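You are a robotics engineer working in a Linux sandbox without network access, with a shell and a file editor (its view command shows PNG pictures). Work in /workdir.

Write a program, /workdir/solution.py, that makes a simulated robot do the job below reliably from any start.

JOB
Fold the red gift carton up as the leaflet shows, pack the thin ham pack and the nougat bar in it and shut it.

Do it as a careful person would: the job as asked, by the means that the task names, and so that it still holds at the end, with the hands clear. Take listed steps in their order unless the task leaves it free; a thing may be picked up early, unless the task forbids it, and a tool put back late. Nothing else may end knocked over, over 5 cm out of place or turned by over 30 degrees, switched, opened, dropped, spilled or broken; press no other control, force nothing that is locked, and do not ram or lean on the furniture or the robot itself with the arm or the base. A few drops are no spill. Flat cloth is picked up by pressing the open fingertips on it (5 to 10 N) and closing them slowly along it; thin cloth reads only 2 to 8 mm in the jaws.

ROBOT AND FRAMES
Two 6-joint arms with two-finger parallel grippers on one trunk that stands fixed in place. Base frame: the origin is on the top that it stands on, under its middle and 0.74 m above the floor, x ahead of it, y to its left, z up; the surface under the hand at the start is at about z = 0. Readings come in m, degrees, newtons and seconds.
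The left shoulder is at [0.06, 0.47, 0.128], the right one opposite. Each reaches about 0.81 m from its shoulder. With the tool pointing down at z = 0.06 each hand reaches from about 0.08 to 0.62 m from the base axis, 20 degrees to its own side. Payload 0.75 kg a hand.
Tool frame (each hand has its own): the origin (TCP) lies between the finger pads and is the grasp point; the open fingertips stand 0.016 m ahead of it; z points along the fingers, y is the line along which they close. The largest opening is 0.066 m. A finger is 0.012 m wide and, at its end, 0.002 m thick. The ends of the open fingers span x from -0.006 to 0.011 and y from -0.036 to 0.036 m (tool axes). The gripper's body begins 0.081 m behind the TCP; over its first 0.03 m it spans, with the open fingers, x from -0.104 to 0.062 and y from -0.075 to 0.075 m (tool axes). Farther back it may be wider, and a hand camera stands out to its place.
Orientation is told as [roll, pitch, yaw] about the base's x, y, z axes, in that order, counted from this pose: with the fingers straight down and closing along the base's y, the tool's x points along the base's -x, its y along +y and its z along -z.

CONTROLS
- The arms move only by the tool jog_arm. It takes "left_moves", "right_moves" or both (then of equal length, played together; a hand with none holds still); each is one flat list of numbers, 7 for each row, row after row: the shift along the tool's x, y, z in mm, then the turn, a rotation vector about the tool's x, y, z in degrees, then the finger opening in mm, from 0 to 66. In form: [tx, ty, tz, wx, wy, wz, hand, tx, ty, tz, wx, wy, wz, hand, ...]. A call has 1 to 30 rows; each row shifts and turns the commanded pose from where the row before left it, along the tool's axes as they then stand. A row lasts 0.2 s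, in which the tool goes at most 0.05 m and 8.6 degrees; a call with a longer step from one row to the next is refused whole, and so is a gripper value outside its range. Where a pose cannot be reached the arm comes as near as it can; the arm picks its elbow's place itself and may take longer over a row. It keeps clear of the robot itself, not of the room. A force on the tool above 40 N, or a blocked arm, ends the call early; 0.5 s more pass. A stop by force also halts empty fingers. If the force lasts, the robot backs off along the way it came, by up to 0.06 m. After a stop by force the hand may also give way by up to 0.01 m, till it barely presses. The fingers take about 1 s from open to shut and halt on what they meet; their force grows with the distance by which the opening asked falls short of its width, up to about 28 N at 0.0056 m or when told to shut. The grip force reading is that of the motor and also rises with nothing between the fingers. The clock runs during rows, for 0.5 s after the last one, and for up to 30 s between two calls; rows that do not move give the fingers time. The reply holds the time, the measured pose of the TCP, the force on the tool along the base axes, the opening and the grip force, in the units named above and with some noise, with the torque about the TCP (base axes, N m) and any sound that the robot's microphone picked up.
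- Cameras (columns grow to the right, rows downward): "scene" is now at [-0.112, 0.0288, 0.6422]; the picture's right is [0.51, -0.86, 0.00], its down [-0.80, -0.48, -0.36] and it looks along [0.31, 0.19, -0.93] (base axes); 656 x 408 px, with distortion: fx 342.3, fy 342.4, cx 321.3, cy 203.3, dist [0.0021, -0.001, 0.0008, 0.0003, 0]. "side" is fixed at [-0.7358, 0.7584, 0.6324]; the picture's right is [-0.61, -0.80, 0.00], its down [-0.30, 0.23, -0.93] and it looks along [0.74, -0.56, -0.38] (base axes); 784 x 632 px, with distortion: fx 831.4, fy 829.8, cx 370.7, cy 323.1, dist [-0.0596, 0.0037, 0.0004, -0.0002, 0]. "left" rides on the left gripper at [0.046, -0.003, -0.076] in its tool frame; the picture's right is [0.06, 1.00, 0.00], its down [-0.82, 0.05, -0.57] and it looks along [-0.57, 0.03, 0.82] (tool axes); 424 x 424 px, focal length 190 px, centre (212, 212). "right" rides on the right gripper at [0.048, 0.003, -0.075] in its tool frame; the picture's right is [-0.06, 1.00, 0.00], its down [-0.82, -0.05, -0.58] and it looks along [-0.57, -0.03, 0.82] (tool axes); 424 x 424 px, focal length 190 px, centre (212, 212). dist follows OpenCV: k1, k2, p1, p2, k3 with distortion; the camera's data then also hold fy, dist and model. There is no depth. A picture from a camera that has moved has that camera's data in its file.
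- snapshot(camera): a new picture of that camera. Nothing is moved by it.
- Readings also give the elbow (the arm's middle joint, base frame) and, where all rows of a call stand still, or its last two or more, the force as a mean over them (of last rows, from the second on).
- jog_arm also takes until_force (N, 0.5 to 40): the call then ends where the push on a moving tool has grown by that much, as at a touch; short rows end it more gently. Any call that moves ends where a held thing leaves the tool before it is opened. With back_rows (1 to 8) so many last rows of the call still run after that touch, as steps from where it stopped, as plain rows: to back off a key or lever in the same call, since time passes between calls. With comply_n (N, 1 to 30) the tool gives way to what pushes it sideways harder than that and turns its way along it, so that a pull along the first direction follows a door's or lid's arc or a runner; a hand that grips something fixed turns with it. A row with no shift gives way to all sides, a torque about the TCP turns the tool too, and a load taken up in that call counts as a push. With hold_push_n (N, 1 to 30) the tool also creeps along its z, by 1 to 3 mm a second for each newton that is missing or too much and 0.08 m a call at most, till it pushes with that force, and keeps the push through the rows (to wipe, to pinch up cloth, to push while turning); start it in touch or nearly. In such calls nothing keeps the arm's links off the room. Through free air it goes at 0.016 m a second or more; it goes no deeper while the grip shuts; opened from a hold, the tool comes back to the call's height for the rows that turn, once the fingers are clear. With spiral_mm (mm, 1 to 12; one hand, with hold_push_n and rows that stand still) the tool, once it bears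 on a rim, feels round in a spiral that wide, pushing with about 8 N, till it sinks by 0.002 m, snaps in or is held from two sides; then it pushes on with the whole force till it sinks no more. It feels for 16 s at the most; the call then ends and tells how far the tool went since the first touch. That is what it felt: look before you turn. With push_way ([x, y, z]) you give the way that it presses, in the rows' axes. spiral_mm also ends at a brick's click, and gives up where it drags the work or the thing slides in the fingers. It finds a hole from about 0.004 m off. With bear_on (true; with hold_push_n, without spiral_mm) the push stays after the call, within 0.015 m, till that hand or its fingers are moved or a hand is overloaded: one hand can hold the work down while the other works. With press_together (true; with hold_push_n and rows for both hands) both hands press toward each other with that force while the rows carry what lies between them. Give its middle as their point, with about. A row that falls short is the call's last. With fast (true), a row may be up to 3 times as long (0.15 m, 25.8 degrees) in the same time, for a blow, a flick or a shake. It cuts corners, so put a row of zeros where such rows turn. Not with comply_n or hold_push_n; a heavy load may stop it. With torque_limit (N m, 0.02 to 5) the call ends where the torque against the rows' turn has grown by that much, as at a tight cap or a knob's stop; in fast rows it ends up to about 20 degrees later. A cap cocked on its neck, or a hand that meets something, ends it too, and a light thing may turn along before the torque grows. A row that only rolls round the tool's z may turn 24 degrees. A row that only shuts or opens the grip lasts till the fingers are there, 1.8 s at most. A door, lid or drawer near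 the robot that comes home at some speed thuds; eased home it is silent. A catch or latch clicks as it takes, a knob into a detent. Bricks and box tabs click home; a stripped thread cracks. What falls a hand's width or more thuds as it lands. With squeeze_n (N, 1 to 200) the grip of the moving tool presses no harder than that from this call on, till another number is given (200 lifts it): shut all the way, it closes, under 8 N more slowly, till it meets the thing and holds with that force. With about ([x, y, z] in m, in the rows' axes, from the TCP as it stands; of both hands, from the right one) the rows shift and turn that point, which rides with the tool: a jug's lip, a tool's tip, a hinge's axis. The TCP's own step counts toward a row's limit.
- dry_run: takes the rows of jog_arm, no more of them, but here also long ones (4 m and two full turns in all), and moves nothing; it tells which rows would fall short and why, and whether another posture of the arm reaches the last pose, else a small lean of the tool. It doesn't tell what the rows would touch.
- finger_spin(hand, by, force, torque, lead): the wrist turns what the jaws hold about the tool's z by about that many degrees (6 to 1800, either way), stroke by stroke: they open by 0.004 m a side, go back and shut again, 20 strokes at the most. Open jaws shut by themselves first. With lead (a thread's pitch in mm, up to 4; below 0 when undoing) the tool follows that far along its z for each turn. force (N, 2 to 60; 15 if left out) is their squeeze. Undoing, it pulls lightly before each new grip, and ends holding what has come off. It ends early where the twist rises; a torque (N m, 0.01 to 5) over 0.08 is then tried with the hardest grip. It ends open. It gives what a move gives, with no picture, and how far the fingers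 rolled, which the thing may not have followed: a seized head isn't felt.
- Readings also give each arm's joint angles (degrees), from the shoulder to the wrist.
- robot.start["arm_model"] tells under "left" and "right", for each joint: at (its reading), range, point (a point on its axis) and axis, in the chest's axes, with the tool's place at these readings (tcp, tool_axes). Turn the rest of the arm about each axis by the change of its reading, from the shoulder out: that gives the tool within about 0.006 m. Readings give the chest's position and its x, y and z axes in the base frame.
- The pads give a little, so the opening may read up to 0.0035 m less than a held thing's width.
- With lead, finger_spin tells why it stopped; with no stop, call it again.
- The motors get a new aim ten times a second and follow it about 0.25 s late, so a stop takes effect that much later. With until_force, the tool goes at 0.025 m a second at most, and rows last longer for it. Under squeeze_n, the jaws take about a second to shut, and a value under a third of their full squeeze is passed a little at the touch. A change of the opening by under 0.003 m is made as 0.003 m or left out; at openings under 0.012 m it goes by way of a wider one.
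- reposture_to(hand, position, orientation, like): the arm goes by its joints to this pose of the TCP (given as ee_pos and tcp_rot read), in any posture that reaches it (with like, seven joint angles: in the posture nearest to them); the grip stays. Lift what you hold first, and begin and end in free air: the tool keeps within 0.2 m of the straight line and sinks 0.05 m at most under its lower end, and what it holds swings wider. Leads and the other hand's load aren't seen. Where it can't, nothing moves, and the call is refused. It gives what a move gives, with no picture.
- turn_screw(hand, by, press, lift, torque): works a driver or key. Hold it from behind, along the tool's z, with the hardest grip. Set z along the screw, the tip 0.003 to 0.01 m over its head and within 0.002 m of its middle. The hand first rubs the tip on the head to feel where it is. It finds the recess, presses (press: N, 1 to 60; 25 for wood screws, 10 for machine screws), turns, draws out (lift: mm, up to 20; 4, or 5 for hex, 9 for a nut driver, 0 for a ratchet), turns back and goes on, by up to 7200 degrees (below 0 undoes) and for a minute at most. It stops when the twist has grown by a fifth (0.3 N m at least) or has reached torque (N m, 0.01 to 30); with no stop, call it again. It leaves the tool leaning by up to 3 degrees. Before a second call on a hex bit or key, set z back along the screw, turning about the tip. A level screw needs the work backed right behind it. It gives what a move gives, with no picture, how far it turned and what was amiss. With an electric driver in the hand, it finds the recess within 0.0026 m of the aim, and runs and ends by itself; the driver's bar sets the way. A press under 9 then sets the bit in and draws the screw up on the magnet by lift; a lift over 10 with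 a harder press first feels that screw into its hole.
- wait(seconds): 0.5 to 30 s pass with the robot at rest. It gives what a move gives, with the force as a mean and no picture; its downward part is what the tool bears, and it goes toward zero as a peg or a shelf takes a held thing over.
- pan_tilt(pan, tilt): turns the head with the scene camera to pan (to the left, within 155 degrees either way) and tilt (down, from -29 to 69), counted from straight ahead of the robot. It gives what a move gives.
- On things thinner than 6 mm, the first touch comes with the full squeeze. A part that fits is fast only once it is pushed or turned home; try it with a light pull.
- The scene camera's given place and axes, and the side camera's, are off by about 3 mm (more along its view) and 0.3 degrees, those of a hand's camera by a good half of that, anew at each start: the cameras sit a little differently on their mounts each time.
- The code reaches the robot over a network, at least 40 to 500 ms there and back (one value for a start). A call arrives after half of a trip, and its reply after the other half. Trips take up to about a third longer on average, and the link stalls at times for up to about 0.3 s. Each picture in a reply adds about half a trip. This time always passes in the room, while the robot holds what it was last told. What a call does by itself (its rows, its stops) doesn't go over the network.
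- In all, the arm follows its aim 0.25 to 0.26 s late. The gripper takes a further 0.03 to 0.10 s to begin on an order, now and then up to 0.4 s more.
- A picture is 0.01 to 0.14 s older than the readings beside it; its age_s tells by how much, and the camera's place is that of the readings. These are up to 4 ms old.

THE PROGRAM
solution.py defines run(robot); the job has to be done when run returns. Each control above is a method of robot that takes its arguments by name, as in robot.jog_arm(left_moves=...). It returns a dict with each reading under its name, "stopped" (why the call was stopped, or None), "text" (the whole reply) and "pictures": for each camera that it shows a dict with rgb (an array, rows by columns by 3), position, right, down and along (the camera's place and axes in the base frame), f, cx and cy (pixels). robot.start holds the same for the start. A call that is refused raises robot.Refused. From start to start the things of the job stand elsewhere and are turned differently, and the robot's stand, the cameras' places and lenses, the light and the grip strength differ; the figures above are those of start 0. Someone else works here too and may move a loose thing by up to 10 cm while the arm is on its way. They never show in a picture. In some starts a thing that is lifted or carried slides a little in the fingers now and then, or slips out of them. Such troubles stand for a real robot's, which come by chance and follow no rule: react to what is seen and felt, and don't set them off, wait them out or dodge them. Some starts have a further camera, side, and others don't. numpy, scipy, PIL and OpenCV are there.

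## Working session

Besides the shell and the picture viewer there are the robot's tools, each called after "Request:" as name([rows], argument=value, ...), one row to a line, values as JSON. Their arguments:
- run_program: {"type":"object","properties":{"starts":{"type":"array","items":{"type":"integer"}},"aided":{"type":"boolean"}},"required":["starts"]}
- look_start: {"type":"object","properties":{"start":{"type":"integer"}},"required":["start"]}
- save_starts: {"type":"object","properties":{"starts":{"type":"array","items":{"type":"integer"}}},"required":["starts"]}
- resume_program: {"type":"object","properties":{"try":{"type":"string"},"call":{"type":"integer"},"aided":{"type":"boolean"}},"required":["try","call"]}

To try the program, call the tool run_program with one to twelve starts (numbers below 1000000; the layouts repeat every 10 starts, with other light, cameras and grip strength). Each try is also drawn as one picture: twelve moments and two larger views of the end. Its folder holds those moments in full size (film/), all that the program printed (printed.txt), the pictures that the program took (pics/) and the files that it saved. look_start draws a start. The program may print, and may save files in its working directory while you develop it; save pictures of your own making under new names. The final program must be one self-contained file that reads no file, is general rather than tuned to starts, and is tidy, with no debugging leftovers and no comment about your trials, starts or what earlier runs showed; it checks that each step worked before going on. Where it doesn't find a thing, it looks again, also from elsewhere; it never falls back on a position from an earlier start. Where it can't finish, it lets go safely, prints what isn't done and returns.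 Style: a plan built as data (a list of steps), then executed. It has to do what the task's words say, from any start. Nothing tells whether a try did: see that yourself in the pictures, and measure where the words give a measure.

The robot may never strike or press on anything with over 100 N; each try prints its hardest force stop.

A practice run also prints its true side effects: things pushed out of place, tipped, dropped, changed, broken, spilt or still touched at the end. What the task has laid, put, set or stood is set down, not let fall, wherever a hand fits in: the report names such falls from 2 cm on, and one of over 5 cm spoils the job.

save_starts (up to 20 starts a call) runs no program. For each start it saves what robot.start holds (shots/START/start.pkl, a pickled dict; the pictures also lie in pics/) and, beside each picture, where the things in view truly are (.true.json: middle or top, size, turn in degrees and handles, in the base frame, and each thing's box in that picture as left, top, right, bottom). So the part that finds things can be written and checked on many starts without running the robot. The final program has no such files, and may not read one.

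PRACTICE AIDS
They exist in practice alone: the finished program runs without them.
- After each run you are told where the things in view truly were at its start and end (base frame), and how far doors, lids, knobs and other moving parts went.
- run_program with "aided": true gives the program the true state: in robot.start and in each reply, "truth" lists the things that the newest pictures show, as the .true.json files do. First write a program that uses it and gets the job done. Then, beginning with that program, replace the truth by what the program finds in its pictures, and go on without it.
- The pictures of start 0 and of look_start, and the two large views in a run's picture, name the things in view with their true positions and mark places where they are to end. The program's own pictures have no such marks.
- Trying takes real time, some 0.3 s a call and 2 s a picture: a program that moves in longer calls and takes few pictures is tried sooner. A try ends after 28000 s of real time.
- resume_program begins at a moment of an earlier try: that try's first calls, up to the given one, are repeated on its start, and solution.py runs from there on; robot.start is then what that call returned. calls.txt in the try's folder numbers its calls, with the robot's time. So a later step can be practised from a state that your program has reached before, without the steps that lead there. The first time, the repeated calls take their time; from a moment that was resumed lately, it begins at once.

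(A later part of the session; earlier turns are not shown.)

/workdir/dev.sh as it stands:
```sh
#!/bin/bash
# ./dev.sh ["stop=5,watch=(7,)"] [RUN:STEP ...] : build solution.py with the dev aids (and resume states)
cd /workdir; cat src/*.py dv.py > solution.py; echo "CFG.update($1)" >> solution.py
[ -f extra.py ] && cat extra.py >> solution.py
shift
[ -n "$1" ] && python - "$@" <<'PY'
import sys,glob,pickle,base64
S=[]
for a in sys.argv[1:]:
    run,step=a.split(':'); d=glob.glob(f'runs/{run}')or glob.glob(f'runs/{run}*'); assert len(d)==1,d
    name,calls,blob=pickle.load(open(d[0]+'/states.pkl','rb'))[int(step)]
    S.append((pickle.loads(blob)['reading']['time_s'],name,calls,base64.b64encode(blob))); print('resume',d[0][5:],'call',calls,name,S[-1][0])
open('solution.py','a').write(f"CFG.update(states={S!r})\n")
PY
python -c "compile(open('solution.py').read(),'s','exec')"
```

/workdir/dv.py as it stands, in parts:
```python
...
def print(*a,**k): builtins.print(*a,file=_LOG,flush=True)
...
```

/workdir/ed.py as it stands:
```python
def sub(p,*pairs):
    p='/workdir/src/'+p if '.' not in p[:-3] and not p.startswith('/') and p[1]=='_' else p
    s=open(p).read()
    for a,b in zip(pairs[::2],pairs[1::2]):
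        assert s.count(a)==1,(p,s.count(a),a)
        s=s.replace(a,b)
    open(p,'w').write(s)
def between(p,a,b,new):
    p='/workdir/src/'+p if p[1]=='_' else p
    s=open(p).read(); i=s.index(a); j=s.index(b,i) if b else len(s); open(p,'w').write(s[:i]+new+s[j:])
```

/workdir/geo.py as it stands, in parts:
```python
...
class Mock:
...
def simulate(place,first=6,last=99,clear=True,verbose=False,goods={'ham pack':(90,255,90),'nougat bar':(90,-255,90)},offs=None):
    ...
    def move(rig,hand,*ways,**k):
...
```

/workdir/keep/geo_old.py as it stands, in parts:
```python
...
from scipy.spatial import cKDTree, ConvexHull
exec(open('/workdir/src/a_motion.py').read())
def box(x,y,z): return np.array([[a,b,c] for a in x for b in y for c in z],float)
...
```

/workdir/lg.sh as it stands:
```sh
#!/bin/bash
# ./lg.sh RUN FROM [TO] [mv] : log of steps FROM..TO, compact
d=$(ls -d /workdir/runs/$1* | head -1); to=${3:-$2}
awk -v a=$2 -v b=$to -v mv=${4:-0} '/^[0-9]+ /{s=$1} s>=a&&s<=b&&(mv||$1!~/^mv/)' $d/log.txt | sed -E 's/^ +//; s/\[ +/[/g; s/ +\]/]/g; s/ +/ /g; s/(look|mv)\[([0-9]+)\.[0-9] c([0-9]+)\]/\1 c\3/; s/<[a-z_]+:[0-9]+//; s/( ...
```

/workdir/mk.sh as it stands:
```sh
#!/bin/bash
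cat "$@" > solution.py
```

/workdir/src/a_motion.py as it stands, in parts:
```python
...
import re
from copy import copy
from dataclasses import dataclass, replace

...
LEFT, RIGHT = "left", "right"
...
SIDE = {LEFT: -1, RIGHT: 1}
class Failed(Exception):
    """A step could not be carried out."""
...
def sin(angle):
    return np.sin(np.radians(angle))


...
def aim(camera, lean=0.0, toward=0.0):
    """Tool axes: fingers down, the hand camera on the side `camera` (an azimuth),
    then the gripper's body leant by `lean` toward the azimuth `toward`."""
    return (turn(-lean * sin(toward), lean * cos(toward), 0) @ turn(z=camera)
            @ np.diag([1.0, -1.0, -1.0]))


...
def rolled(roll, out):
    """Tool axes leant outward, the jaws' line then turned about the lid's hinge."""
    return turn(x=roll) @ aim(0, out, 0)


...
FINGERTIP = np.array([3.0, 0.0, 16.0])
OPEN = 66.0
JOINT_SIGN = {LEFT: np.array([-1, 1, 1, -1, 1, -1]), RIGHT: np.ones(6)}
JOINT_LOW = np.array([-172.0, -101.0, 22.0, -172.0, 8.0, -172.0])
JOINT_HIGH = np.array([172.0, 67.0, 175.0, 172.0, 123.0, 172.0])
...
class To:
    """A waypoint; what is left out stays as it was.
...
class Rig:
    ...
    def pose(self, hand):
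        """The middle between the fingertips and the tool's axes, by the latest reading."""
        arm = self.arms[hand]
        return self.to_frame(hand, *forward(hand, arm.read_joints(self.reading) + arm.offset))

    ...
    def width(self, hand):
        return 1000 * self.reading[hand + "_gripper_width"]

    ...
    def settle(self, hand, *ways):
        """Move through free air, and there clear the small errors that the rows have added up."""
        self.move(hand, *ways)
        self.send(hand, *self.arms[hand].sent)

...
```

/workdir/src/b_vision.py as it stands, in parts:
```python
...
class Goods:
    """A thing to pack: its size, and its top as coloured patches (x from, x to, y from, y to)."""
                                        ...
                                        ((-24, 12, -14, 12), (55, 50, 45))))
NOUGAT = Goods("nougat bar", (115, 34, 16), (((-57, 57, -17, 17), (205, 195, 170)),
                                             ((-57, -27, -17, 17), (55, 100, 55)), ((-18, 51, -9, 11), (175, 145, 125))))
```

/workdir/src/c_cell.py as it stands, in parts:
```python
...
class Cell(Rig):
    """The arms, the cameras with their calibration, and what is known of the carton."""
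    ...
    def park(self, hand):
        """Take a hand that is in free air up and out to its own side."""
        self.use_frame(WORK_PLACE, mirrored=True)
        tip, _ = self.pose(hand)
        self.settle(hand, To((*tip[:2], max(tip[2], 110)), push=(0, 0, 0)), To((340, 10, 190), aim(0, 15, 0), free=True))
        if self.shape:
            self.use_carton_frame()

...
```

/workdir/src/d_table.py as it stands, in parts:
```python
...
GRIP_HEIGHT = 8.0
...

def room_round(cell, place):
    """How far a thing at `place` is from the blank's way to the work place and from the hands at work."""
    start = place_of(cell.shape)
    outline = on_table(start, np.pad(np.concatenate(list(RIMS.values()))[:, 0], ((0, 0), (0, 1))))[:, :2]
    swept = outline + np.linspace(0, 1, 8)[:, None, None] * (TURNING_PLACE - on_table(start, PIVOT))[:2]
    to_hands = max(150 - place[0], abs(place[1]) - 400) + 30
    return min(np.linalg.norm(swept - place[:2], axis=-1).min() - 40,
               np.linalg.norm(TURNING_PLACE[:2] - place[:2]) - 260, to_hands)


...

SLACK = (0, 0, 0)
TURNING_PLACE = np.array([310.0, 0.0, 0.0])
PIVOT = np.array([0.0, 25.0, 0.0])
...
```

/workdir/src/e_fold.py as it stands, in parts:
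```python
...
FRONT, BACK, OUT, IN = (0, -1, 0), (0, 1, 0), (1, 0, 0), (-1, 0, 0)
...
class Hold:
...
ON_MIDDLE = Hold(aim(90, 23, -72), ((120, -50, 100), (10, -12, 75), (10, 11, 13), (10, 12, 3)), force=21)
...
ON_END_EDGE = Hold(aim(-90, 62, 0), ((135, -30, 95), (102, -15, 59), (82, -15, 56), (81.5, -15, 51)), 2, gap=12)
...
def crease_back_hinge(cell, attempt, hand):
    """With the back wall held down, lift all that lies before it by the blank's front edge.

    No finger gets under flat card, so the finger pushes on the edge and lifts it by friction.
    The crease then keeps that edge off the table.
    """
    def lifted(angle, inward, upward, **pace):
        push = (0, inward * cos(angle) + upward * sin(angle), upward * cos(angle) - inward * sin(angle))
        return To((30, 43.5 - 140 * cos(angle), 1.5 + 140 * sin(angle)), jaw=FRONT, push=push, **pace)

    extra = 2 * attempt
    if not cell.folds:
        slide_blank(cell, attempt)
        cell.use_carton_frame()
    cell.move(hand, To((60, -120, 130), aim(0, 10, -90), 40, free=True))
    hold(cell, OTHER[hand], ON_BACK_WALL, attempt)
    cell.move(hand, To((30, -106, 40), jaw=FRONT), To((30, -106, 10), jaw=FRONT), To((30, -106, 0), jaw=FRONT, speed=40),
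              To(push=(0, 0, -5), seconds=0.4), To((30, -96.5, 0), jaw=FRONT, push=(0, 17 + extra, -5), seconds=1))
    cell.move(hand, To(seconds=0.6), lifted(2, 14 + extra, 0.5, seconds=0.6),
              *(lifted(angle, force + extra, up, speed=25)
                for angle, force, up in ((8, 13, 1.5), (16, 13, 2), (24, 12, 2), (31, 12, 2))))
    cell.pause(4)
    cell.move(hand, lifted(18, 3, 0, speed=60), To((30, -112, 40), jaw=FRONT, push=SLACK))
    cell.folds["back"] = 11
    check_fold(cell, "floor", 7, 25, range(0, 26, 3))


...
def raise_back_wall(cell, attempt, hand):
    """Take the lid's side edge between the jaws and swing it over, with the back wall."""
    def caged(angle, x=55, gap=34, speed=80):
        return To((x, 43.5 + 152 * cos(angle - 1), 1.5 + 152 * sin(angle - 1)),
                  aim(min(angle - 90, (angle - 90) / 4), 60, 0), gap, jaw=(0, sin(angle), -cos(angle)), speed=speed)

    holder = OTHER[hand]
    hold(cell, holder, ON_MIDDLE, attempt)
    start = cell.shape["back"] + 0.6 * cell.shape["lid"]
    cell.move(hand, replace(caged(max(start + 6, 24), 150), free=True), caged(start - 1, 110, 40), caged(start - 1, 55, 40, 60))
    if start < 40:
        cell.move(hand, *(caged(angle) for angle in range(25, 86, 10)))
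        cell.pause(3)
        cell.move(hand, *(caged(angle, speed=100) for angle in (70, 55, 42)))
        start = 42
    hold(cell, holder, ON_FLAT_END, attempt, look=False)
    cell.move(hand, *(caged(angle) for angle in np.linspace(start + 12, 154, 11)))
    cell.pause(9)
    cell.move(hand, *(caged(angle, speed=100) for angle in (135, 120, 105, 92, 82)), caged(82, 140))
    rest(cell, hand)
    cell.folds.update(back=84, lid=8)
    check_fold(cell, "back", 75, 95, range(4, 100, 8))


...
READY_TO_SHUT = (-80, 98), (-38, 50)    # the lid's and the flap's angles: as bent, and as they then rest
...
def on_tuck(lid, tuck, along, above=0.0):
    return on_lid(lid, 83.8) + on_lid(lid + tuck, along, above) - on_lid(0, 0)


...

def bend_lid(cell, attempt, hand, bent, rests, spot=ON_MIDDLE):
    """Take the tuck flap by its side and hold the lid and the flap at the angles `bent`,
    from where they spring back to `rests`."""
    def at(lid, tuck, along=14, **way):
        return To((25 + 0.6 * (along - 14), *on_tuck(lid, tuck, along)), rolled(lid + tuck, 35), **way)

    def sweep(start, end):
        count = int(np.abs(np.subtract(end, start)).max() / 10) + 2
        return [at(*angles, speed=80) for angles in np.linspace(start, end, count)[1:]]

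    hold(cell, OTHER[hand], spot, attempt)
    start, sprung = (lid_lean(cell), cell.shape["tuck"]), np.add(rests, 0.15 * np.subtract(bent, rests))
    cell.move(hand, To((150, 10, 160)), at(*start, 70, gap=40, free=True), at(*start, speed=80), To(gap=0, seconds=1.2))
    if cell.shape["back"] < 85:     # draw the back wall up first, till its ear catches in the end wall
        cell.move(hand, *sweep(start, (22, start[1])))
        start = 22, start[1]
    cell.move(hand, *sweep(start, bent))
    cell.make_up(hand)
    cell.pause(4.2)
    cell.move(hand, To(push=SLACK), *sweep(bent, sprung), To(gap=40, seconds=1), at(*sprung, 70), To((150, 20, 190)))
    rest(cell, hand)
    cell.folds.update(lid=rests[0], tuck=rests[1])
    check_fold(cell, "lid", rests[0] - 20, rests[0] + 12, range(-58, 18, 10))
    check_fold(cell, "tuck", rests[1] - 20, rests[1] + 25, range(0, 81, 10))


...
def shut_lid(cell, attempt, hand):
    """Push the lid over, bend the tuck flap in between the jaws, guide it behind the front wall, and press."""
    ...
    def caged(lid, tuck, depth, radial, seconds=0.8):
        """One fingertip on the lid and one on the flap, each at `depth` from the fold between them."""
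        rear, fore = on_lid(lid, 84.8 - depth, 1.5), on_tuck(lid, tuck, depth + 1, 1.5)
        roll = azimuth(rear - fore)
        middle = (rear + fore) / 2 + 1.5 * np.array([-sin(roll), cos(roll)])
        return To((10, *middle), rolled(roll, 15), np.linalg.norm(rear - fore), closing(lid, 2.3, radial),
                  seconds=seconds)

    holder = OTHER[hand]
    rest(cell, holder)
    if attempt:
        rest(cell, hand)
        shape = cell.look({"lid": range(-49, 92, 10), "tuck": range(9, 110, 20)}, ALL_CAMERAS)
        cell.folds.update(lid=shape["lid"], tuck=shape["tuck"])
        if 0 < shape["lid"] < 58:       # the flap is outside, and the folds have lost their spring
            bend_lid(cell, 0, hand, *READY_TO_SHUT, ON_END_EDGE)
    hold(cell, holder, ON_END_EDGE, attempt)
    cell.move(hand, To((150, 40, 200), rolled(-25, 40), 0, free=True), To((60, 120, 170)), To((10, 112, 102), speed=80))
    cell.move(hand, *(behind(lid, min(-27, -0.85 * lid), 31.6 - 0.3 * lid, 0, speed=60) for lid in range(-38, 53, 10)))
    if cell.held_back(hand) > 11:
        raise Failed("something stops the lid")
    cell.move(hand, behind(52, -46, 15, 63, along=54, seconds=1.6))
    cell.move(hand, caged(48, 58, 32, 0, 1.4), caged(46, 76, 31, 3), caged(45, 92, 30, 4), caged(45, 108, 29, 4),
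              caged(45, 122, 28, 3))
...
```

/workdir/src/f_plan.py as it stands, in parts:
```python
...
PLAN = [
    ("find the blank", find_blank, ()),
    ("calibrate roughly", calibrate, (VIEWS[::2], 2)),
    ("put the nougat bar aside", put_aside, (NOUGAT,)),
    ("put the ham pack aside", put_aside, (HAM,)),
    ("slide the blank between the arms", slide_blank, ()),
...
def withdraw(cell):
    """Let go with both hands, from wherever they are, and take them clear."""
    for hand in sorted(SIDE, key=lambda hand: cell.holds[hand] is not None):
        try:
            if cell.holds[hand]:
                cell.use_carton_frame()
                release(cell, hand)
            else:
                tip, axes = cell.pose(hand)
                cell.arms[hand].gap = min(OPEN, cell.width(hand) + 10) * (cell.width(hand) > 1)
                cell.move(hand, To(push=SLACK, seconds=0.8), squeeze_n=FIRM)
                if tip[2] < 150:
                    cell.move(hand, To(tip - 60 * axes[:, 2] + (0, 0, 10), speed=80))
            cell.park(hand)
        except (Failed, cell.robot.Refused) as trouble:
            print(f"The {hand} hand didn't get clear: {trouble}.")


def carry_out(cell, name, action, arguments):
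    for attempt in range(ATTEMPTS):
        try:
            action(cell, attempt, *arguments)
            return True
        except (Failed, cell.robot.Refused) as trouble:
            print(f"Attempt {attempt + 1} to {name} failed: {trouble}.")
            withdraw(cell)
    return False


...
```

```bash
cd /workdir && python - <<'EOF'
from ed import *
sub('e_fold.py',
'def bend_lid(cell, attempt, hand, bent, rests, spot=ON_MIDDLE):','def bend_lid(cell, attempt, hand, bent, rests, spot=ON_MIDDLE, out=35):',
'''To((25 + 0.6 * (along - 14), *on_tuck(lid, tuck, along)), rolled(lid + tuck, 35), **way)''','''To((25 + sin(out) * (along - 14), *on_tuck(lid, tuck, along)), rolled(lid + tuck, out), **way)''',
'*READY_TO_SHUT, ON_END_EDGE)','*READY_TO_SHUT, ON_END_EDGE, 12)')
EOF
cat > /tmp/t.py <<'EOF'
import sys; sys.argv=['geo.py']
exec(open('geo.py').read().split("if __name__")[0])
def retry(cell,a,hand):
    cell.folds.update(lid=50,tuck=42,back=90,front=90,**{'left wing':92,'right wing':92}); shut_lid(cell,1,hand)
PLAN[23]=('retry',retry,(RIGHT,))
for place in ((300,0,-88),(310,-25,-82),(295,15,-94),(325,-20,-90),(290,-20,-82)):
    print(simulate(np.array(place,float),23,23,False))
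import io,contextlib
b=io.StringIO()
with contextlib.redirect_stdout(b): simulate(np.array((305,-15,-86.)),6,23,True,True)
print(b.getvalue().split('23 retry')[1][:1500])
EOF
python - < /tmp/t.py
```

```text
([], 123, 46, array([73.2, 18.6, 26.9, 59.5, 19.4, 64.1]))
([], 122, 47, array([75.4, 17.3, 24.5, 46. , 14.2, 57.1]))
([], 125, 46, array([72.5, 21. , 31.1, 71.3, 19.4, 61.2]))
([], 122, 46, array([76.4, 19.1, 27.8, 67. , 19.4, 62.5]))
([], 123, 47, array([72.1, 20.4, 28.3, 41.3, 17.3, 58.1]))

  158 settle:356<rest:42<shut_lid:433 l n=18 free  [-36 -16 142 -69  39 101]
  159 settle:356<rest:42<shut_lid:435 r n=16 free  [  22  -11  138   63   55 -111]
  160 settle:356<hold:51<bend_lid:296 l n=16 free  [ -40    1  140 -105   41   46]
  161 hold:59<bend_lid:296<shut_lid:439 l n=4  [ -45   15  131 -117   40   56]
  162 hold:63<bend_lid:296<shut_lid:439 l n=7  [ -45   15  131 -117   40   56]
  163 bend_lid:298<shut_lid:439 r n=56 free r.dummy/tuck:4@23 r.fingerB/tuck:-1@56 r.fingerA/tuck:-1@56 [  89   32  116 -105   83   58]
  164 bend_lid:302<shut_lid:439 r n=14  [ 52  31  73  -6  56 -41]
  165 make_up:337<bend_lid:303<shut_lid:439 r n=3  [ 52  31  73  -6  56 -41]
  166 bend_lid:305<shut_lid:439 r n=20  [ 49  -2  98   0  66 -47]
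  167 settle:356<rest:42<bend_lid:306 r n=21 free  [  22  -11  138   63   55 -111]
  168 shut_lid:441 r n=30 free  [ 36  43  58  47  79 -58]
  169 shut_lid:442 r n=17 r.rail/tuck:-1@17 r.rail/lid:-1@17 r.cam/tuck:1@17 r.cam/Rw:2@17 r.motor/tuck:-1@17 [ 45  48  50  42 103 -40]
  170 shut_lid:445 r n=8 r.rail/lid:-1@7 r.rail/tuck:-1@8 r.cam/tuck:2@1 r.cam/Rw:3@1 r.motor/tuck:-1@1 [ 46  45  52  43 105 -38]
  171 shut_lid:446 r n=23 r.rail/lid:2@1 r.rail/tuck:-1@1 [ 66  17  95 -13  47 -23]
  172 shut_lid:448 r n=8  [ 76  17 107 -53  39  14]
  173 shut_lid:449 r n=10  [ 57  25  82  20  69 -42]
  174 release:37<rest:41<shut_lid:450 l n=7  [ -40    1  140 -105   41   46]
  175 settle:356<rest:42<shut_lid:450 l n=16 free  [-36 -16 142 -69  39 101]
  1
```

```bash
cd /workdir && ./dev.sh "steps=1,watch=(23,),cams=('scene',),split=3,attempts=1,folds={23:dict(lid=52,tuck=89)}" 077_start43:23
```

```text
resume 077_start43 call 401 shut the lid 1075.2
```

Request:
resume_program(try="077_start43", call=490, aided=true)

```text
start 43: the program ran to its end; ended at 1322 s after 94 calls; force stops 0; side effects: none; picture: runs/082_start43/film.png
truly, at the start (base frame, m): red gift carton middle [0.29, 0.275, 0.002], turned -149.0 degrees; thin ham pack middle [0.204, 0.503, 0.009], turned -162.0 degrees; red gift carton inside top [0.292, 0.271, 0.003], turned -149.0 degrees; nougat bar middle [0.098, -0.103, 0.008], turned 176.0 degrees; barrel lid middle [0.31, -0.405, 0.014], turned -90.0 degrees; sealing ring middle [0.31, -0.49, 0.005], turned -90.0 degrees; nozzle holder middle [0.312, -0.572, 0.016], turned -80.0 degrees; red gift carton left front ear middle [0.34, 0.386, 0.002], turned to -0.0 degrees (shut 90.0, open 0.0); red gift carton front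 wall middle [0.253, 0.334, 0.002], turned to 0.0 degrees (shut 90.0, open 0.0); round nozzle middle [0.215, -0.437, 0.029], turned -90.0 degrees; star nozzle middle [0.215, -0.502, 0.029], turned -90.0 degrees; red gift carton left outer wall middle [0.386, 0.333, 0.002], turned to -0.0 degrees (shut 90.0, open 0.0); red gift carton left wall top middle [0.411, 0.349, 0.002], turned to -0.0 degrees (shut 90.0, open 0.0); nozzle block middle [0.215, -0.532, 0.027], turned -90.0 degrees; red gift carton left back ear middle [0.411, 0.269, 0.002], turned to 0.0 degrees (shut 90.0, open 0.0); red gift carton back wall middle [0.326, 0.215, 0.002], turned to -0.0 degrees (shut 90.0, open 0.0)
truly, at the end (base frame, m): thin ham pack middle [0.317, -0.03, 0.012], turned 95.0 degrees; nougat bar middle [0.315, -0.03, 0.028], turned 95.0 degrees; barrel lid middle [0.31, -0.405, 0.014], turned -90.0 degrees; round nozzle middle [0.215, -0.437, 0.029], turned -90.0 degrees; sealing ring middle [0.31, -0.49, 0.005], turned -90.0 degrees; star nozzle middle [0.215, -0.502, 0.029], turned -90.0 degrees; red gift carton right wall top middle [0.32, -0.113, 0.054], turned to 93.1 degrees (shut 90.0, open 0.0); red gift carton right outer wall middle [0.32, -0.116, 0.028], turned to 89.5 degrees (shut 90.0, open 0.0); nozzle block middle [0.215, -0.532, 0.027], turned -90.0 degrees; red gift carton right inner wall middle [0.319, -0.109, 0.028], turned to 86.1 degrees (shut 90.0, open 0.0); nozzle holder middle [0.312, -0.572, 0.016], turned -80.0 degrees; flat nozzle middle [0.215, -0.567, 0.029], turned -90.0 degrees; red gift carton left wall top middle [0.301, 0.051, 0.054], turned to 93.8 degrees (shut 90.0, open 0.0); red gift carton left outer wall middle [0.301, 0.055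, 0.028], turned to 89.5 degrees (shut 90.0, open 0.0); red gift carton left inner wall middle [0.302, 0.048, 0.028], turned to 85.5 degrees (shut 90.0, open 0.0); red gift carton left lid wing middle [0.304, 0.043, 0.034], turned to 91.4 degrees (shut 90.0, open 0.0)
truly, parts that move: red gift carton left front ear turns from 90 (shut) to 0 (open) degrees: -0 at the start, -0 to -0 on the way, -0 at the end; red gift carton front wall turns from 90 (shut) to 0 (open) degrees: 0 at the start, 0 to 90.7 on the way, 89 at the end; red gift carton left outer wall turns from 90 (shut) to 0 (open) degrees: -0 at the start, -0 to 90.6 on the way, 89.5 at the end; red gift carton left wall top turns from 90 (shut) to 0 (open) degrees: -0 at the start, -0 to 94.3 on the way, 93.8 at the end; red gift carton left back ear turns from 90 (shut) to 0 (open) degrees: 0 at the start, 0 to 0 on the way, 0 at the end; red gift carton back wall turns from 90 (shut) to 0 (open) degrees: -0 at the start, -0 to 91.5 on the way, 91.4 at the end; red gift carton right wall top turns from 90 (shut) to 0 (open) degrees: 93.4 at the start, 93.1 to 93.4 on the way, 93.1 at the end; red gift carton right lid wing turns from 90 (shut) to 0 (open) degrees: 89.6 at the start, 89.5 to 89.6 on the way, 89.5 at the end
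```

```bash
cd /workdir && W=150 ./lg.sh 082_start43 23 23 1 | sed 's/|H.*F[0-9]*//' | grep -v "release\|rest\|withdraw\|park" | sed 's/<<lambda>:[0-9]*//' | head -70
```

```text
23 shut the lid [1184.1 c403 cpu0]
look c410 shut_lid:1544 err[-2 -4.2 -0.2] n388/0.80 ~B:91 ~lid:51 ~tuck:45 
c412 hold:1159 l to[135 -30 95] e[-0.4 0.7 -0.8] F[2 -0 1] w23.2 
look c414 hold:1161 err[-1.2 -3.5 -0.3] n132/0.92 ~B:92 ~lid:48 
c416 hold:1167 l to[82 -15 51] e[-0.3 -0.6 -0.8] F[4 -2 4] w12.6 moved[2 -0.2 0]
c418 hold:1171 l to[81 -15 51] e[-0.6 -0.1 -2.6] F[5 -2 20] w14.9 
look c419 hold:1174 err[-0.5 -2.9 -0.2] n133/0.90 ~B:92 ~lid:48 
c422 bend_lid:1406 r to[25 -34 108] e[1.9 2.1 -0.4] F[3 -1 2] w39.0 B=91 
c424 bend_lid:1406 r to[25 -34 108] e[0.5 2.5 -1.2] F[1 -1 1] w1.8 lid=50 
c426 bend_lid:1410 r to[25 2 137] e[0.5 -0.4 -3] F[-1 -1 -3] w1.8 lid=23 tuck=54 moved[2 -0.2 0] 
c428 bend_lid:1410 r to[25 47 144] e[0.2 -1.1 -2.2] F[2 -2 -2] w1.8 B=88 lid=-5 tuck=65 
c430 bend_lid:1410 r to[25 89 129] e[-1.1 0.4 -0.4] F[5 -3 1] w1.8 lid=-35 tuck=78 
c432 bend_lid:1410 r to[25 117 96] e[-1.7 0.5 2.8] F[2 -3 3] w1.8 lid=-63 tuck=89 moved[0.2 2 1] 
c434 bend_lid:1410 r to[25 122 82] e[-1.8 1.2 3.8] F[4 -3 2] w1.8 lid=-72 tuck=93 
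c436 make_up:337 r to[25 122 82] e[-1.5 1 2.3] F[2 -3 2] w1.8 
c439 bend_lid:1413 r to[25 117 102] e[-1.3 -0.4 0.4] F[-1 -0 -1] w1.8 lid=-60 tuck=77 
c441 bend_lid:1413 r to[25 99 128] e[-1.3 -1.3 -2] F[0 1 -2] w1.8 lid=-40 tuck=54 
c443 bend_lid:1413 r to[150 20 190] e[0.1 2.7 0.1] F[-3 3 1] w39.8 lid=-38 tuck=51 
look c446 check_fold:1181 err[-0 -2.8 0.3] n177/0.86 ~B:88 ~lid:-36 
look c447 check_fold:1181 err[0.1 -2.7 0.3] n174/0.85 ~B:88 ~lid:-37 ~tuck:53 
look c448 hold:1174 err[-0.1 -2.9 0.4] n173/0.84 ~B:88 ~lid:-35 
c451 shut_lid:1549 r to[10 112 102] e[0.4 -1.4 -4.8] F[2 -5 1] w0.0 
c453 shut_lid:1550 r to[10 74 111] e[-2.2 -3 -0.3] F[-2 4 -0] w0.0 B=90 lid=-16 
c455 shut_lid:1550 r to[10 35 115] e[-2.2 -0.3 0.6] F[-2 3 -1] w0.0 lid=10 
c457 shut_lid:1550 r to[10 6 102] e[-0.2 -0.8 -2] F[3 -3 0] w0.0 lid=40 
c459 shut_lid:1550 r to[10 -2 95] e[-0.1 -0.2 -1.1] F[4 -3 -0] w0.0 lid=50 
c461 shut_lid:1553 r to[10 -18 113] e[1.6 0.6 -2.3] F[-4 8 1] w63.6 
c463 shut_lid:1554 r to[10 -16 95] e[-0.6 -5.7 -4] F[-3 1 2] w43.8 tuck=85 
c465 shut_lid:1554 r to[10 -10 92] e[-0.6 -8.1 -3.9] F[-2 -2 3] w30.0 lid=54 tuck=111 
c467 shut_lid:1556 r to[10 -21 69] e[-0.5 -4.7 -5.4] F[-1 -4 3] w30.0 lid=75 
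c469 shut_lid:1557 r to[10 -37 81] e[0.9 2.7 -1.6] F[2 -0 1] w48.6 lid=72 tuck=102 
c474 shut_lid:1559 r to[10 -40 63] e[2.5 -0.9 -3.2] F[2 -0 8] w48.3 F=89 lid=92 tuck=88 moved[0.7 -2.1 -1]
c477 shut_lid:1562 r to[150 -30 130] e[-1.3 0.1 0.5] F[-2 3 -1] w48.3 
look c483 check_fold:1181 err[-2.6 -3.9 0.5] n330/0.78 ~B:91 ~lid:92 
look c486 check_fold:1181 err[-2.5 -3.8 0.6] n328/0.76 ~B:91 ~lid:92 ~tuck:89 
DONE 1322.1 {'F': 89, 'lid': 92, 'tuck': 88, 'Lo': 90, 'Lt': 94, 'Li': 86, 'Lw': 91, 'Ro': 90, 'Rt': 93, 'Ri': 86, 'Rw': 90, 'B': 90}
```

```bash
cd /workdir && rm -rf keep/src_082; cp -r src keep/src_082; ./mk.sh src/*.py; wc -l solution.py; awk 'length>120{print FILENAME":"FNR": "length}' src/*.py; python -m pyflakes solution.py 2>&1 | head; python - <<'EOF'
import ast,re,collections
s=open('solution.py').read(); t=ast.parse(s)
names=collections.Counter(n.id for n in ast.walk(t) if isinstance(n,ast.Name) and isinstance(n.ctx,ast.Load))
attrs=collections.Counter(n.attr for n in ast.walk(t) if isinstance(n,ast.Attribute) and isinstance(n.ctx,ast.Load))
for n in ast.walk(t):
    if isinstance(n,ast.Name) and isinstance(n.ctx,ast.Store) and not names[n.id] and not attrs[n.id] and n.id!='_': print('unused',n.id,n.lineno)
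    if isinstance(n,(ast.FunctionDef,ast.ClassDef)) and not names[n.name] and not attrs[n.name]: print('unused def',n.name)
    if isinstance(n,ast.FunctionDef):
        used={m.id for m in ast.walk(n) if isinstance(m,ast.Name) and isinstance(m.ctx,ast.Load)}
        for a in n.args.args:
            if a.arg not in used and a.arg!='self': print('unused arg',n.name,a.arg)
        for m in ast.walk(n):
            if isinstance(m,ast.Name) and isinstance(m.ctx,ast.Store) and m.id not in used and m.id!='_': print('unused local',n.name,m.id)
    if isinstance(n,ast.Attribute) and isinstance(n.ctx,ast.Store) and not attrs[n.attr]: print('unused attr',n.attr)
EOF
sed -n '75,235p' src/b_vision.py
```

```text
1637 solution.py
src/b_vision.py:325: 121
src/c_cell.py:92: 121
src/e_fold.py:100: 121
src/e_fold.py:144: 128
python3.13: No module named pyflakes
unused arg find_blank attempt
unused arg slide_blank attempt
unused def run
    """The gains for red, green and blue that give the table its usual colour in a camera's pictures."""
    picture = Picture(data)
    colours = picture.from_above(picture.raw, (325, 0, 0), 0, (135, 600), 6).reshape(-1, 3)
    colours = colours[colours[:, 1] > 10]
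    if len(colours) > 100:
        colours = colours[(colours[:, 0] > 0.6 * np.percentile(colours[:, 0], 75)) & (colours[:, 0] < BURNT)]
    if len(colours) < 100:
        return np.ones(3)
    ratios = colours[:, 0] / colours[:, 1]
    colour = np.median(colours[np.abs(ratios / np.percentile(ratios, 25) - 1.04) < 0.1], 0)
    balance = np.clip(np.divide(TABLE_COLOUR, colour) * colour[1] / TABLE_COLOUR[1], 0.7, 1.4)
    return balance * np.clip(colour[1], 70, 115) / colour[1]


def overlap(image, template):
    return cv2.matchTemplate(image, template, cv2.TM_CCORR)


def likeness(image, template):
    """Correlation with the template, marked down where the pattern is much fainter."""
    strength = cv2.matchTemplate(image, template, cv2.TM_CCOEFF) / np.sum((template - template.mean((0, 1))) ** 2)
    return cv2.matchTemplate(image, template, cv2.TM_CCOEFF_NORMED) * np.clip(strength / 0.6, 0, 1)


def search(picture, layer, template, step, middle, reach, yaws, match):
    """Score and place (x, y, yaw) of the best match of a template seen from above.

    `reach` is one figure, or one for along the template and one for across it.
    """
    reach = step * np.ceil(np.divide(reach, step))
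    half = reach + step * (np.array(template.shape[1::-1]) - 1) / 2
    best = (-np.inf, None)
    for yaw in yaws:
        _, score, _, peak = cv2.minMaxLoc(match(picture.from_above(layer, middle, yaw, half, step), template))
        if score > best[0]:
            spot = middle[:2] + turn(z=yaw)[:2, :2] @ (step * np.array(peak) - reach)
            best = score, np.array([*spot, wrap(yaw)])
    return best


# ---------------------------------------------------------------- the carton

CARD = 3.0
MIDDLE = np.array([0.0, 45.0, 0.0])     # of the flat blank


def lay_out_panels():
    """Each panel's parent, a point and the axis of its hinge, and its outline on the flat blank."""
    def whole(half):
        return half + [(-x, y) for x, y in reversed(half)]

    panels = {
        "floor": (None, (0, 43.5), (-1, 0), whole([(85.6, -43.5), (85.6, 43.5)])),
        "front": ("floor", (0, -43.5), (-1, 0),
                  whole([(3, -86), (8.5, -90), (11, -96.4), (82.3, -96.4), (82.3, -43.5)])),
        "back": (None, (0, 43.5), (1, 0), whole([(82.3, 43.5), (82.3, 96.5)])),
        "lid": ("back", (0, 96.5), (1, 0), whole([(74.3, 96.5), (74.3, 180.3)])),
        "tuck": ("lid", (0, 180.3), (1, 0),
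                 whole([(69.8, 180.3), (69.8, 206), (68.2, 213), (64.5, 219.5), (57, 225.5), (45, 228)])),
    }
    ear = [(82.3, 47), (118, 47), (122.2, 52), (122.2, 78.5), (97, 93.8), (82.3, 95)]
    wing = [(74.3, 99), (82.8, 101), (90.8, 104.5), (98.5, 110.5), (108.5, 120.8), (118.5, 135.5),
            (118.3, 158.8), (74.3, 174.5)]
    for hand, side in SIDE.items():
        for name, parent, outline in (
                ("front ear", "front", [(x, -y) for x, y in ear]), ("back ear", "back", ear), ("wing", "lid", wing),
                ("outer wall", "floor", [(85.6, -45), (138.7, -45), (138.7, 45), (85.6, 45)]),
                ("wall top", f"{hand} outer wall", [(138.7, -41), (145.5, -41), (145.5, 41), (138.7, 41)]),
                ("inner wall", f"{hand} wall top", [(145.5, -41), (196.8, -37.8), (196.8, 37.8), (145.5, 41)])):
            panels[f"{hand} {name}"] = (parent, (side * outline[0][0], 0), (0, -side),
                                        [(side * x, y) for x, y in outline])
    return panels


PANELS = lay_out_panels()
PLACE = ("x", "y", "yaw")
SPREADS = {"x": 6, "y": 6, "yaw": 3, "front": 2, "back": 4, "lid": 8, "tuck": 8, "left wing": 5, "right wing": 5}
FAIR_FIT, GOOD_FIT = 0.6, 0.75
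CAMERA = ("shift x", "shift y", "shift z", "twist x", "twist y", "twist z")


def flat_blank(place):
    """A shape: the carton's place, the angle at each panel's hinge, and a correction of the camera."""
    return {**dict.fromkeys((*PANELS, *CAMERA), 0.0), **dict(zip(PLACE, place))}


def place_of(shape):
    return np.array([shape[key] for key in PLACE])


def rim(outline):
    """Points along an outline, each with a second one a millimetre farther out."""
    corners = np.array(outline, float)
    edges = np.roll(corners, -1, 0) - corners
    sense = np.sign(np.sum(corners[:, 0] * edges[:, 1] - corners[:, 1] * edges[:, 0]))
    points = []
    for corner, edge in zip(corners, edges):
        length = np.linalg.norm(edge)
        count, along = int(length / 5) + 1, edge / length
        for share in (np.arange(count) + 0.5) / count:
            points.append(corner + share * edge + [[0, 0], [sense * along[1], -sense * along[0]], along])
    return np.array(points)


RIMS = {name: rim(panel[3]) for name, panel in PANELS.items()}


def faces(shape, picture, outlines):
    """Where the given points of each panel lie, on the face that looks toward the camera."""
    poses, found = {None: (turn(z=shape["yaw"]), np.array([shape["x"], shape["y"], 0.0]))}, []
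    for name, (parent, point, axis, _) in PANELS.items():
        rotation, origin = poses[parent]
        hinge, pivot = turn(axis[0] * shape[name], axis[1] * shape[name]), np.array([*point, CARD / 2])
        rotation, origin = poses[name] = rotation @ hinge, origin + rotation @ (pivot - hinge @ pivot)
        upper = rotation[:, 2] @ (picture.position - origin) > CARD / 2
        found.append(outlines[name] @ rotation[:, :2].T + origin + rotation[:, 2] * CARD * upper)
    return found


def silhouette(shape, picture, scale=1):
    mask = np.zeros(np.multiply(picture.card.shape, scale), np.uint8)
    for face in faces(shape, picture, {name: np.array(panel[3]) for name, panel in PANELS.items()}):
        cv2.fillPoly(mask, [np.round(8 * scale * picture.project(face)).astype(np.int32)], 1, shift=3)
    return mask


def agreement(shape, picture):
    """Card less bare table within the shape's silhouette, in square millimetres."""
    pixel = np.linalg.norm(picture.position - [shape["x"], shape["y"], 0]) / picture.focal[0]
    return pixel ** 2 * np.sum(silhouette(shape, picture) * (picture.card - picture.clear))


def corrected(picture, shape):
    change = np.array([shape[key] for key in CAMERA])
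    return picture.moved(change[:3], change[3:], picture.position)


def find_edges(shape, picture, reach):
    """For the rim points on the silhouette: index, normal, and the nearest edge of red card.

    Also gives how many of them aren't hidden by a hand.
    """
    picture = corrected(picture, shape)
    points = np.concatenate(faces(shape, picture, RIMS))
    at, outward, along = np.moveaxis(picture.project(points), 1, 0)
    normal = (along - at) @ [[0, -1], [1, 0]]
    normal /= np.linalg.norm(normal, axis=1, keepdims=True) + 1e-9
    normal *= np.sign(np.sum(normal * (outward - at), 1, keepdims=True))
    scale = 4
    inside = sample(silhouette(shape, picture, scale).astype(np.float32),
                    scale * (at[:, None] + normal[:, None] * np.array([-3, -1.5, 0.6, 2, 4])[:, None]))
    chosen = np.flatnonzero((inside[:, :2].min(1) > 0.5) & (inside[:, 2:].max(1) < 0.5))
    if len(chosen) == 0:
        return chosen, normal[chosen], at[chosen], 0
    at, normal = at[chosen], normal[chosen]
    steps = np.arange(-reach, reach + 0.1, 0.5)

    def profile(layer, shift):
        return sample(layer, at[:, None] + normal[:, None] * (steps[:, None] + shift))

    fall = profile(picture.excess, -1) - profile(picture.excess, 1)
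```

```bash
cd /workdir && python - <<'EOF'
from ed import *
sub('b_vision.py','''NOUGAT = Goods("nougat bar", (115, 34, 16), (((-57, 57, -17, 17), (205, 195, 170)),
                                             ((-57, -27, -17, 17), (55, 100, 55)), ((-18, 51, -9, 11), (175, 145, 125))))''',
'''NOUGAT = Goods("nougat bar", (115, 34, 16), (((-57, 57, -17, 17), (205, 195, 170)),
                                             ((-57, -27, -17, 17), (55, 100, 55)),
                                             ((-18, 51, -9, 11), (175, 145, 125))))''')
sub('c_cell.py','''        self.settle(hand, To((*tip[:2], max(tip[2], 110)), push=(0, 0, 0)), To((340, 10, 190), aim(0, 15, 0), free=True))''',
'''        self.settle(hand, To((*tip[:2], max(tip[2], 110)), push=SLACK), To((340, 10, 190), aim(0, 15, 0), free=True))''')
sub('d_table.py','SLACK = (0, 0, 0)\n','')
sub('a_motion.py','OPEN = 66.0\n','OPEN = 66.0\nSLACK = (0, 0, 0)       # no push\n')
sub('e_fold.py','''    cell.move(hand, To((30, -106, 40), jaw=FRONT), To((30, -106, 10), jaw=FRONT), To((30, -106, 0), jaw=FRONT, speed=40),
              To(push=(0, 0, -5), seconds=0.4), To((30, -96.5, 0), jaw=FRONT, push=(0, 17 + extra, -5), seconds=1))''',
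'''    cell.move(hand, To((30, -106, 40), jaw=FRONT), To((30, -106, 10), jaw=FRONT),
              To((30, -106, 0), jaw=FRONT, speed=40), To(push=(0, 0, -5), seconds=0.4),
              To((30, -96.5, 0), jaw=FRONT, push=(0, 17 + extra, -5), seconds=1))''',
'''free=True), caged(start - 1, 110, 40), caged(start - 1, 55, 40, 60))''','''free=True), caged(start - 1, 110, 40),
              caged(start - 1, 55, 40, 60))''')
sub('d_table.py','''def room_round(cell, place):''','''def lower_load(cell, hand):
    """Set a thing that is still in the hand down on whatever is under it."""
    if cell.arms[hand].gap == 0 and cell.width(hand) > NOUGAT.size[1] - 6:
        with suppress(Failed):
            cell.move(hand, To((*cell.pose(hand)[0][:2], GRIP_HEIGHT), speed=25), carrying=True, until_force=8)


def room_round(cell, place):''')
sub('a_motion.py','from copy import copy\n','from contextlib import suppress\nfrom copy import copy\n')
sub('f_plan.py','''                tip, axes = cell.pose(hand)
''','''                lower_load(cell, hand)
                tip, axes = cell.pose(hand)
''','''            return True
        except (Failed, cell.robot.Refused) as trouble:''','''            return True
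        except (Failed, ValueError, cell.robot.Refused) as trouble:''')
EOF
awk 'length>120{print FILENAME":"FNR": "length}' src/*.py
cat > extra.py <<'EOF'
_lk=Cell.look; _n=[0]
def _bad_look(s,*a,**k):
    if any(s.arms[h].gap==0 and s.width(h)>28 for h in SIDE) and _n[0]==0: _n[0]=1; raise Failed('test 1')
    return _lk(s,*a,**k)
Cell.look=_bad_look
_of=offset_of
def offset_of(cell,hand,goods,top,across):
    if across==10 and _n[0]==1: _n[0]=2; raise Failed('test 2')
    return _of(cell,hand,goods,top,across)
EOF
python geo.py -q; ./dev.sh "steps=2,watch=(),attempts=4" 079_start121:21
```

```text
([], 654, 244, array([87.3, 18.6, 23.9, 45.1, 16.3, 11.1]))
resume 079_start121 call 386 pack the ham 1052.2
```

Request:
resume_program(try="079_start121", call=420, aided=true)

```text
start 121: the program ran to its end; ended at 1377 s after 116 calls; force stops 0; side effects: gift front is still touched; gift back is still touched; picture: runs/083_start121/film.png
truly, at the start (base frame, m): red gift carton middle [0.255, 0.159, 0.002], turned -147.0 degrees; thin ham pack middle [0.17, 0.354, 0.009], turned -167.0 degrees; red gift carton inside top [0.257, 0.156, 0.003], turned -147.0 degrees; nougat bar middle [0.089, -0.177, 0.008], turned 37.0 degrees; barrel lid middle [0.31, -0.405, 0.014], turned -90.0 degrees; sealing ring middle [0.31, -0.49, 0.005], turned -90.0 degrees; nozzle holder middle [0.312, -0.572, 0.016], turned -80.0 degrees; round nozzle middle [0.215, -0.437, 0.029], turned -90.0 degrees; star nozzle middle [0.215, -0.502, 0.029], turned -90.0 degrees; nozzle block middle [0.215, -0.532, 0.027], turned -90.0 degrees; flat nozzle middle [0.215, -0.567, 0.029], turned -90.0 degrees; red gift carton left front ear middle [0.301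, 0.271, 0.002], turned to -0.0 degrees (shut 90.0, open 0.0); red gift carton left inner wall middle [0.398, 0.253, 0.002], turned to -0.0 degrees (shut 90.0, open 0.0); red gift carton left wall top middle [0.374, 0.237, 0.002], turned to -0.0 degrees (shut 90.0, open 0.0); red gift carton left outer wall middle [0.349, 0.221, 0.002], turned to -0.0 degrees (shut 90.0, open 0.0); red gift carton front wall middle [0.216, 0.217, 0.002], turned to 0.0 degrees (shut 90.0, open 0.0)
truly, at the end (base frame, m): red gift carton middle [0.287, 0.334, 0.183], turned -87.0 degrees; thin ham pack middle [0.291, 0.337, 0.192], turned 92.0 degrees; red gift carton inside top [0.291, 0.334, 0.184], turned -87.0 degrees; nougat bar middle [0.064, -0.182, 0.008], turned 58.0 degrees; red gift carton back wall middle [0.336, 0.342, 0.205], turned to 80.4 degrees (shut 90.0, open 0.0); red gift carton front wall middle [0.24, 0.339, 0.211], turned to 80.4 degrees (shut 90.0, open 0.0); red gift carton left inner wall middle [0.285, 0.417, 0.189], turned to 97.3 degrees (shut 90.0, open 0.0); red gift carton right inner wall middle [0.292, 0.265, 0.23], turned to 89.9 degrees (shut 90.0, open 0.0); red gift carton left outer wall middle [0.284, 0.424, 0.185], turned to 89.4 degrees (shut 90.0, open 0.0); red gift carton right outer wall middle [0.292, 0.258, 0.231], turned to 89.3 degrees (shut 90.0, open 0.0); red gift carton left wall top middle [0.286, 0.428, 0.212], turned to 81.8 degrees (shut 90.0, open 0.0); red gift carton right wall top middle [0.294, 0.268, 0.256], turned to 89.3 degrees (shut 90.0, open 0.0); red gift carton right front ear middle [0.263, 0.261, 0.233], turned to 89.2 degrees (shut 90.0, open 0.0); red gift carton lid middle [0.375, 0.358, 0.254], turned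 to -38.1 degrees (shut 90.0, open 0.0); red gift carton left lid wing middle [0.359, 0.432, 0.248], turned to 92.0 degrees (shut 90.0, open 0.0); red gift carton right lid wing middle [0.366, 0.291, 0.288], turned to 94.5 degrees (shut 90.0, open 0.0)
truly, parts that move: red gift carton left front ear turns from 90 (shut) to 0 (open) degrees: -0 at the start, -0 to 89.3 on the way, 89.3 at the end; red gift carton left inner wall turns from 90 (shut) to 0 (open) degrees: -0 at the start, -0 to 97.7 on the way, 97.3 at the end; red gift carton left wall top turns from 90 (shut) to 0 (open) degrees: -0 at the start, -0 to 81.8 on the way, 81.8 at the end; red gift carton left outer wall turns from 90 (shut) to 0 (open) degrees: -0 at the start, -0 to 89.5 on the way, 89.4 at the end; red gift carton front wall turns from 90 (shut) to 0 (open) degrees: 0 at the start, 0 to 90 on the way, 80.4 at the end; red gift carton right lid wing turns from 90 (shut) to 0 (open) degrees: 94.6 at the start, 94.5 to 94.6 on the way, 94.5 at the end; red gift carton right wall top turns from 90 (shut) to 0 (open) degrees: 93.1 at the start, 89.3 to 93.1 on the way, 89.3 at the end; red gift carton left lid wing turns from 90 (shut) to 0 (open) degrees: 92 at the start, 92 to 92 on the way, 92 at the end
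NOT DONE pack the ham
```

```bash
cd /workdir && rm extra.py; W=170 ./lg.sh 083_start121 21 22 1 | sed 's/|H.*F[0-9]*//' | grep -v "release\|rest\|park\|look_down\|grasp_for" | sed 's/<<lambda>:[0-9]*//' | sed -n '10,52p'
```

```text
c405 lift_off:1061 l to[160 55 50] e[-0.7 -0.2 -0.8] F[-0 -0 -2] w0.8 
find[c409] locate:920 ham pack r520 0.85 at[162.9 56.9 100] err[2.6 -6.6 -2]
c412 pick:962 l to[163 57 100] e[-0.5 -1.1 -2] F[-2 4 0] w66.1 
c416 pick:965 l to[162 56 28] e[-1.2 0.3 -1.2] F[0 -1 2] w66.1 
c418 pick:970 l to[162 56 8] e[-1.5 0.2 -1.8] F[0 -1 0] w66.1 
c419 pick:971 l to[162 56 8] e[-1.6 3 -4.3] F[1 1 2] w37.6 
c420 pick:973 l to[162 56 40] e[-0.8 -0.7 -1.7] F[0 -0 -2] w37.6 
Attempt 1 to pack the ham failed: test 1.
c421 lower_load:991 l to[161 55 8] e[-0.7 1.3 -1.7] F[0 -0 1] w37.6 
c422 withdraw:1623 l to[161 55 8] e[-1.3 2.3 -3.2] F[-1 2 -0] w47.9 
c423 withdraw:1625 l to[161 56 76] e[-0.6 -0 -0.9] F[1 0 -2] w47.9 
c427 withdraw:1623 r to[327 -11 190] e[-0.6 1.5 3] F[1 0 1] w65.7 
look c434 _bad_look:1766 err[1.2 6.2 -0.3] n202/0.90 ~B:88 ~lid:-38 
c436 pack:1513 l to[0 -3 85] e[1.5 1.6 -0.9] F[5 -3 -0] w44.8 
find[c437] offset_of:1484 ham pack r(60, 24) 0.08 at[274.9 -51.1 79.7] err[-124.4 -94.1 -22.3]
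c438 leave:1496 l to[150 -90 110] e[-0.8 0.5 -1.1] F[-3 1 -1] w44.8 
find[c441] locate:920 ham pack r520 0.84 at[162.9 56.9 100] err[4.5 -7 -2]
c444 pick:962 l to[163 57 100] e[-0.2 -1.7 -1.1] F[0 4 -0] w65.7 
c448 pick:965 l to[162 54 28] e[-0.5 0.4 -1.3] F[1 -0 1] w65.7 
c450 pick:970 l to[162 54 8] e[-1.1 0.3 -0.9] F[0 0 2] w65.7 
c451 pick:971 l to[162 54 8] e[-2.1 2.3 -3.6] F[-0 2 3] w37.6 
c452 pick:973 l to[162 54 40] e[-1.1 -0.7 -1.2] F[0 0 -3] w37.6 
c453 set_down:1016 l to[90 255 40] e[0.1 0.2 -0.7] F[0 -4 -2] w37.6 
c454 set_down:1017 l to[90 255 7] e[-0.9 0.5 -0.6] F[1 0 2] w37.6 
c455 let_go_of:984 l to[90 255 7] e[-1 1 -2.3] F[0 -0 0] w42.6 
c456 set_down:1020 l to[90 255 30] e[-0.2 -0.2 -0.3] F[0 0 -2] w42.6 
find[c459] locate:920 ham pack r520 0.82 at[92 256 90] err[5 -8 0]
c461 pick:962 l to[92 256 100] e[0.3 0.6 0.7] F[0 -2 1] w63.8 
c465 pick:965 l to[90 254 28] e[-0.9 0.3 0.1] F[1 -0 1] w63.8 
c467 pick:970 l to[90 254 8] e[-1.2 0.4 0.9] F[1 -1 2] w63.8 
c468 pick:971 l to[90 254 8] e[-1.5 2.9 -1.7] F[-1 2 0] w37.6 
c469 pick:973 l to[90 254 40] e[-0.8 0.5 -1.2] F[1 -0 -4] w37.6 
look c470 _bad_look:1766 err[1 6.1 -0.2] n201/0.91 ~B:88 ~lid:-38 
c471 pack:1520 l to[-0 -3 85] e[2.8 1.8 -1.5] F[6 -2 -1] w37.6 
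Attempt 2 to pack the ham failed: test 2.
c472 lower_load:991 l to[3 -1 8] e[1.5 1.1 2.1] F[1 -1 5] w37.6 moved[-0.2 -2 1]
c473 withdraw:1623 l to[3 -1 8] e[1.4 0.8 2.1] F[0 0 -0] w46.4 F=87 B=87 moved[-0.2 -2 0]
c474 withdraw:1625 l to[4 -4 80] e[0.9 -1.5 -2.7] F[-2 1 -3] w46.4 moved[-0.6 -6 0]
c478 withdraw:1623 r to[327 -12 190] e[-1.1 1.4 3.2] F[-0 -1 -1] w65.7 tilt=16
look c485 _bad_look:1766 FAILED fit=(np.int64(15), np.float64(0.09615384615384616)) tilt=16
Attempt 3 to pack the ham failed: the carton isn't seen in the shape that it should have.
c486 withdraw:1623 l to[352 21 190] e[-1 0.7 0.4] F[-0 -0 -1] w53.6 F=83 B=83 tilt=16
c489 withdraw:1623 r to[327 -12 190] e[-0.6 0.9 2.5] F[0 -1 -1] w65.7 tilt=16
```

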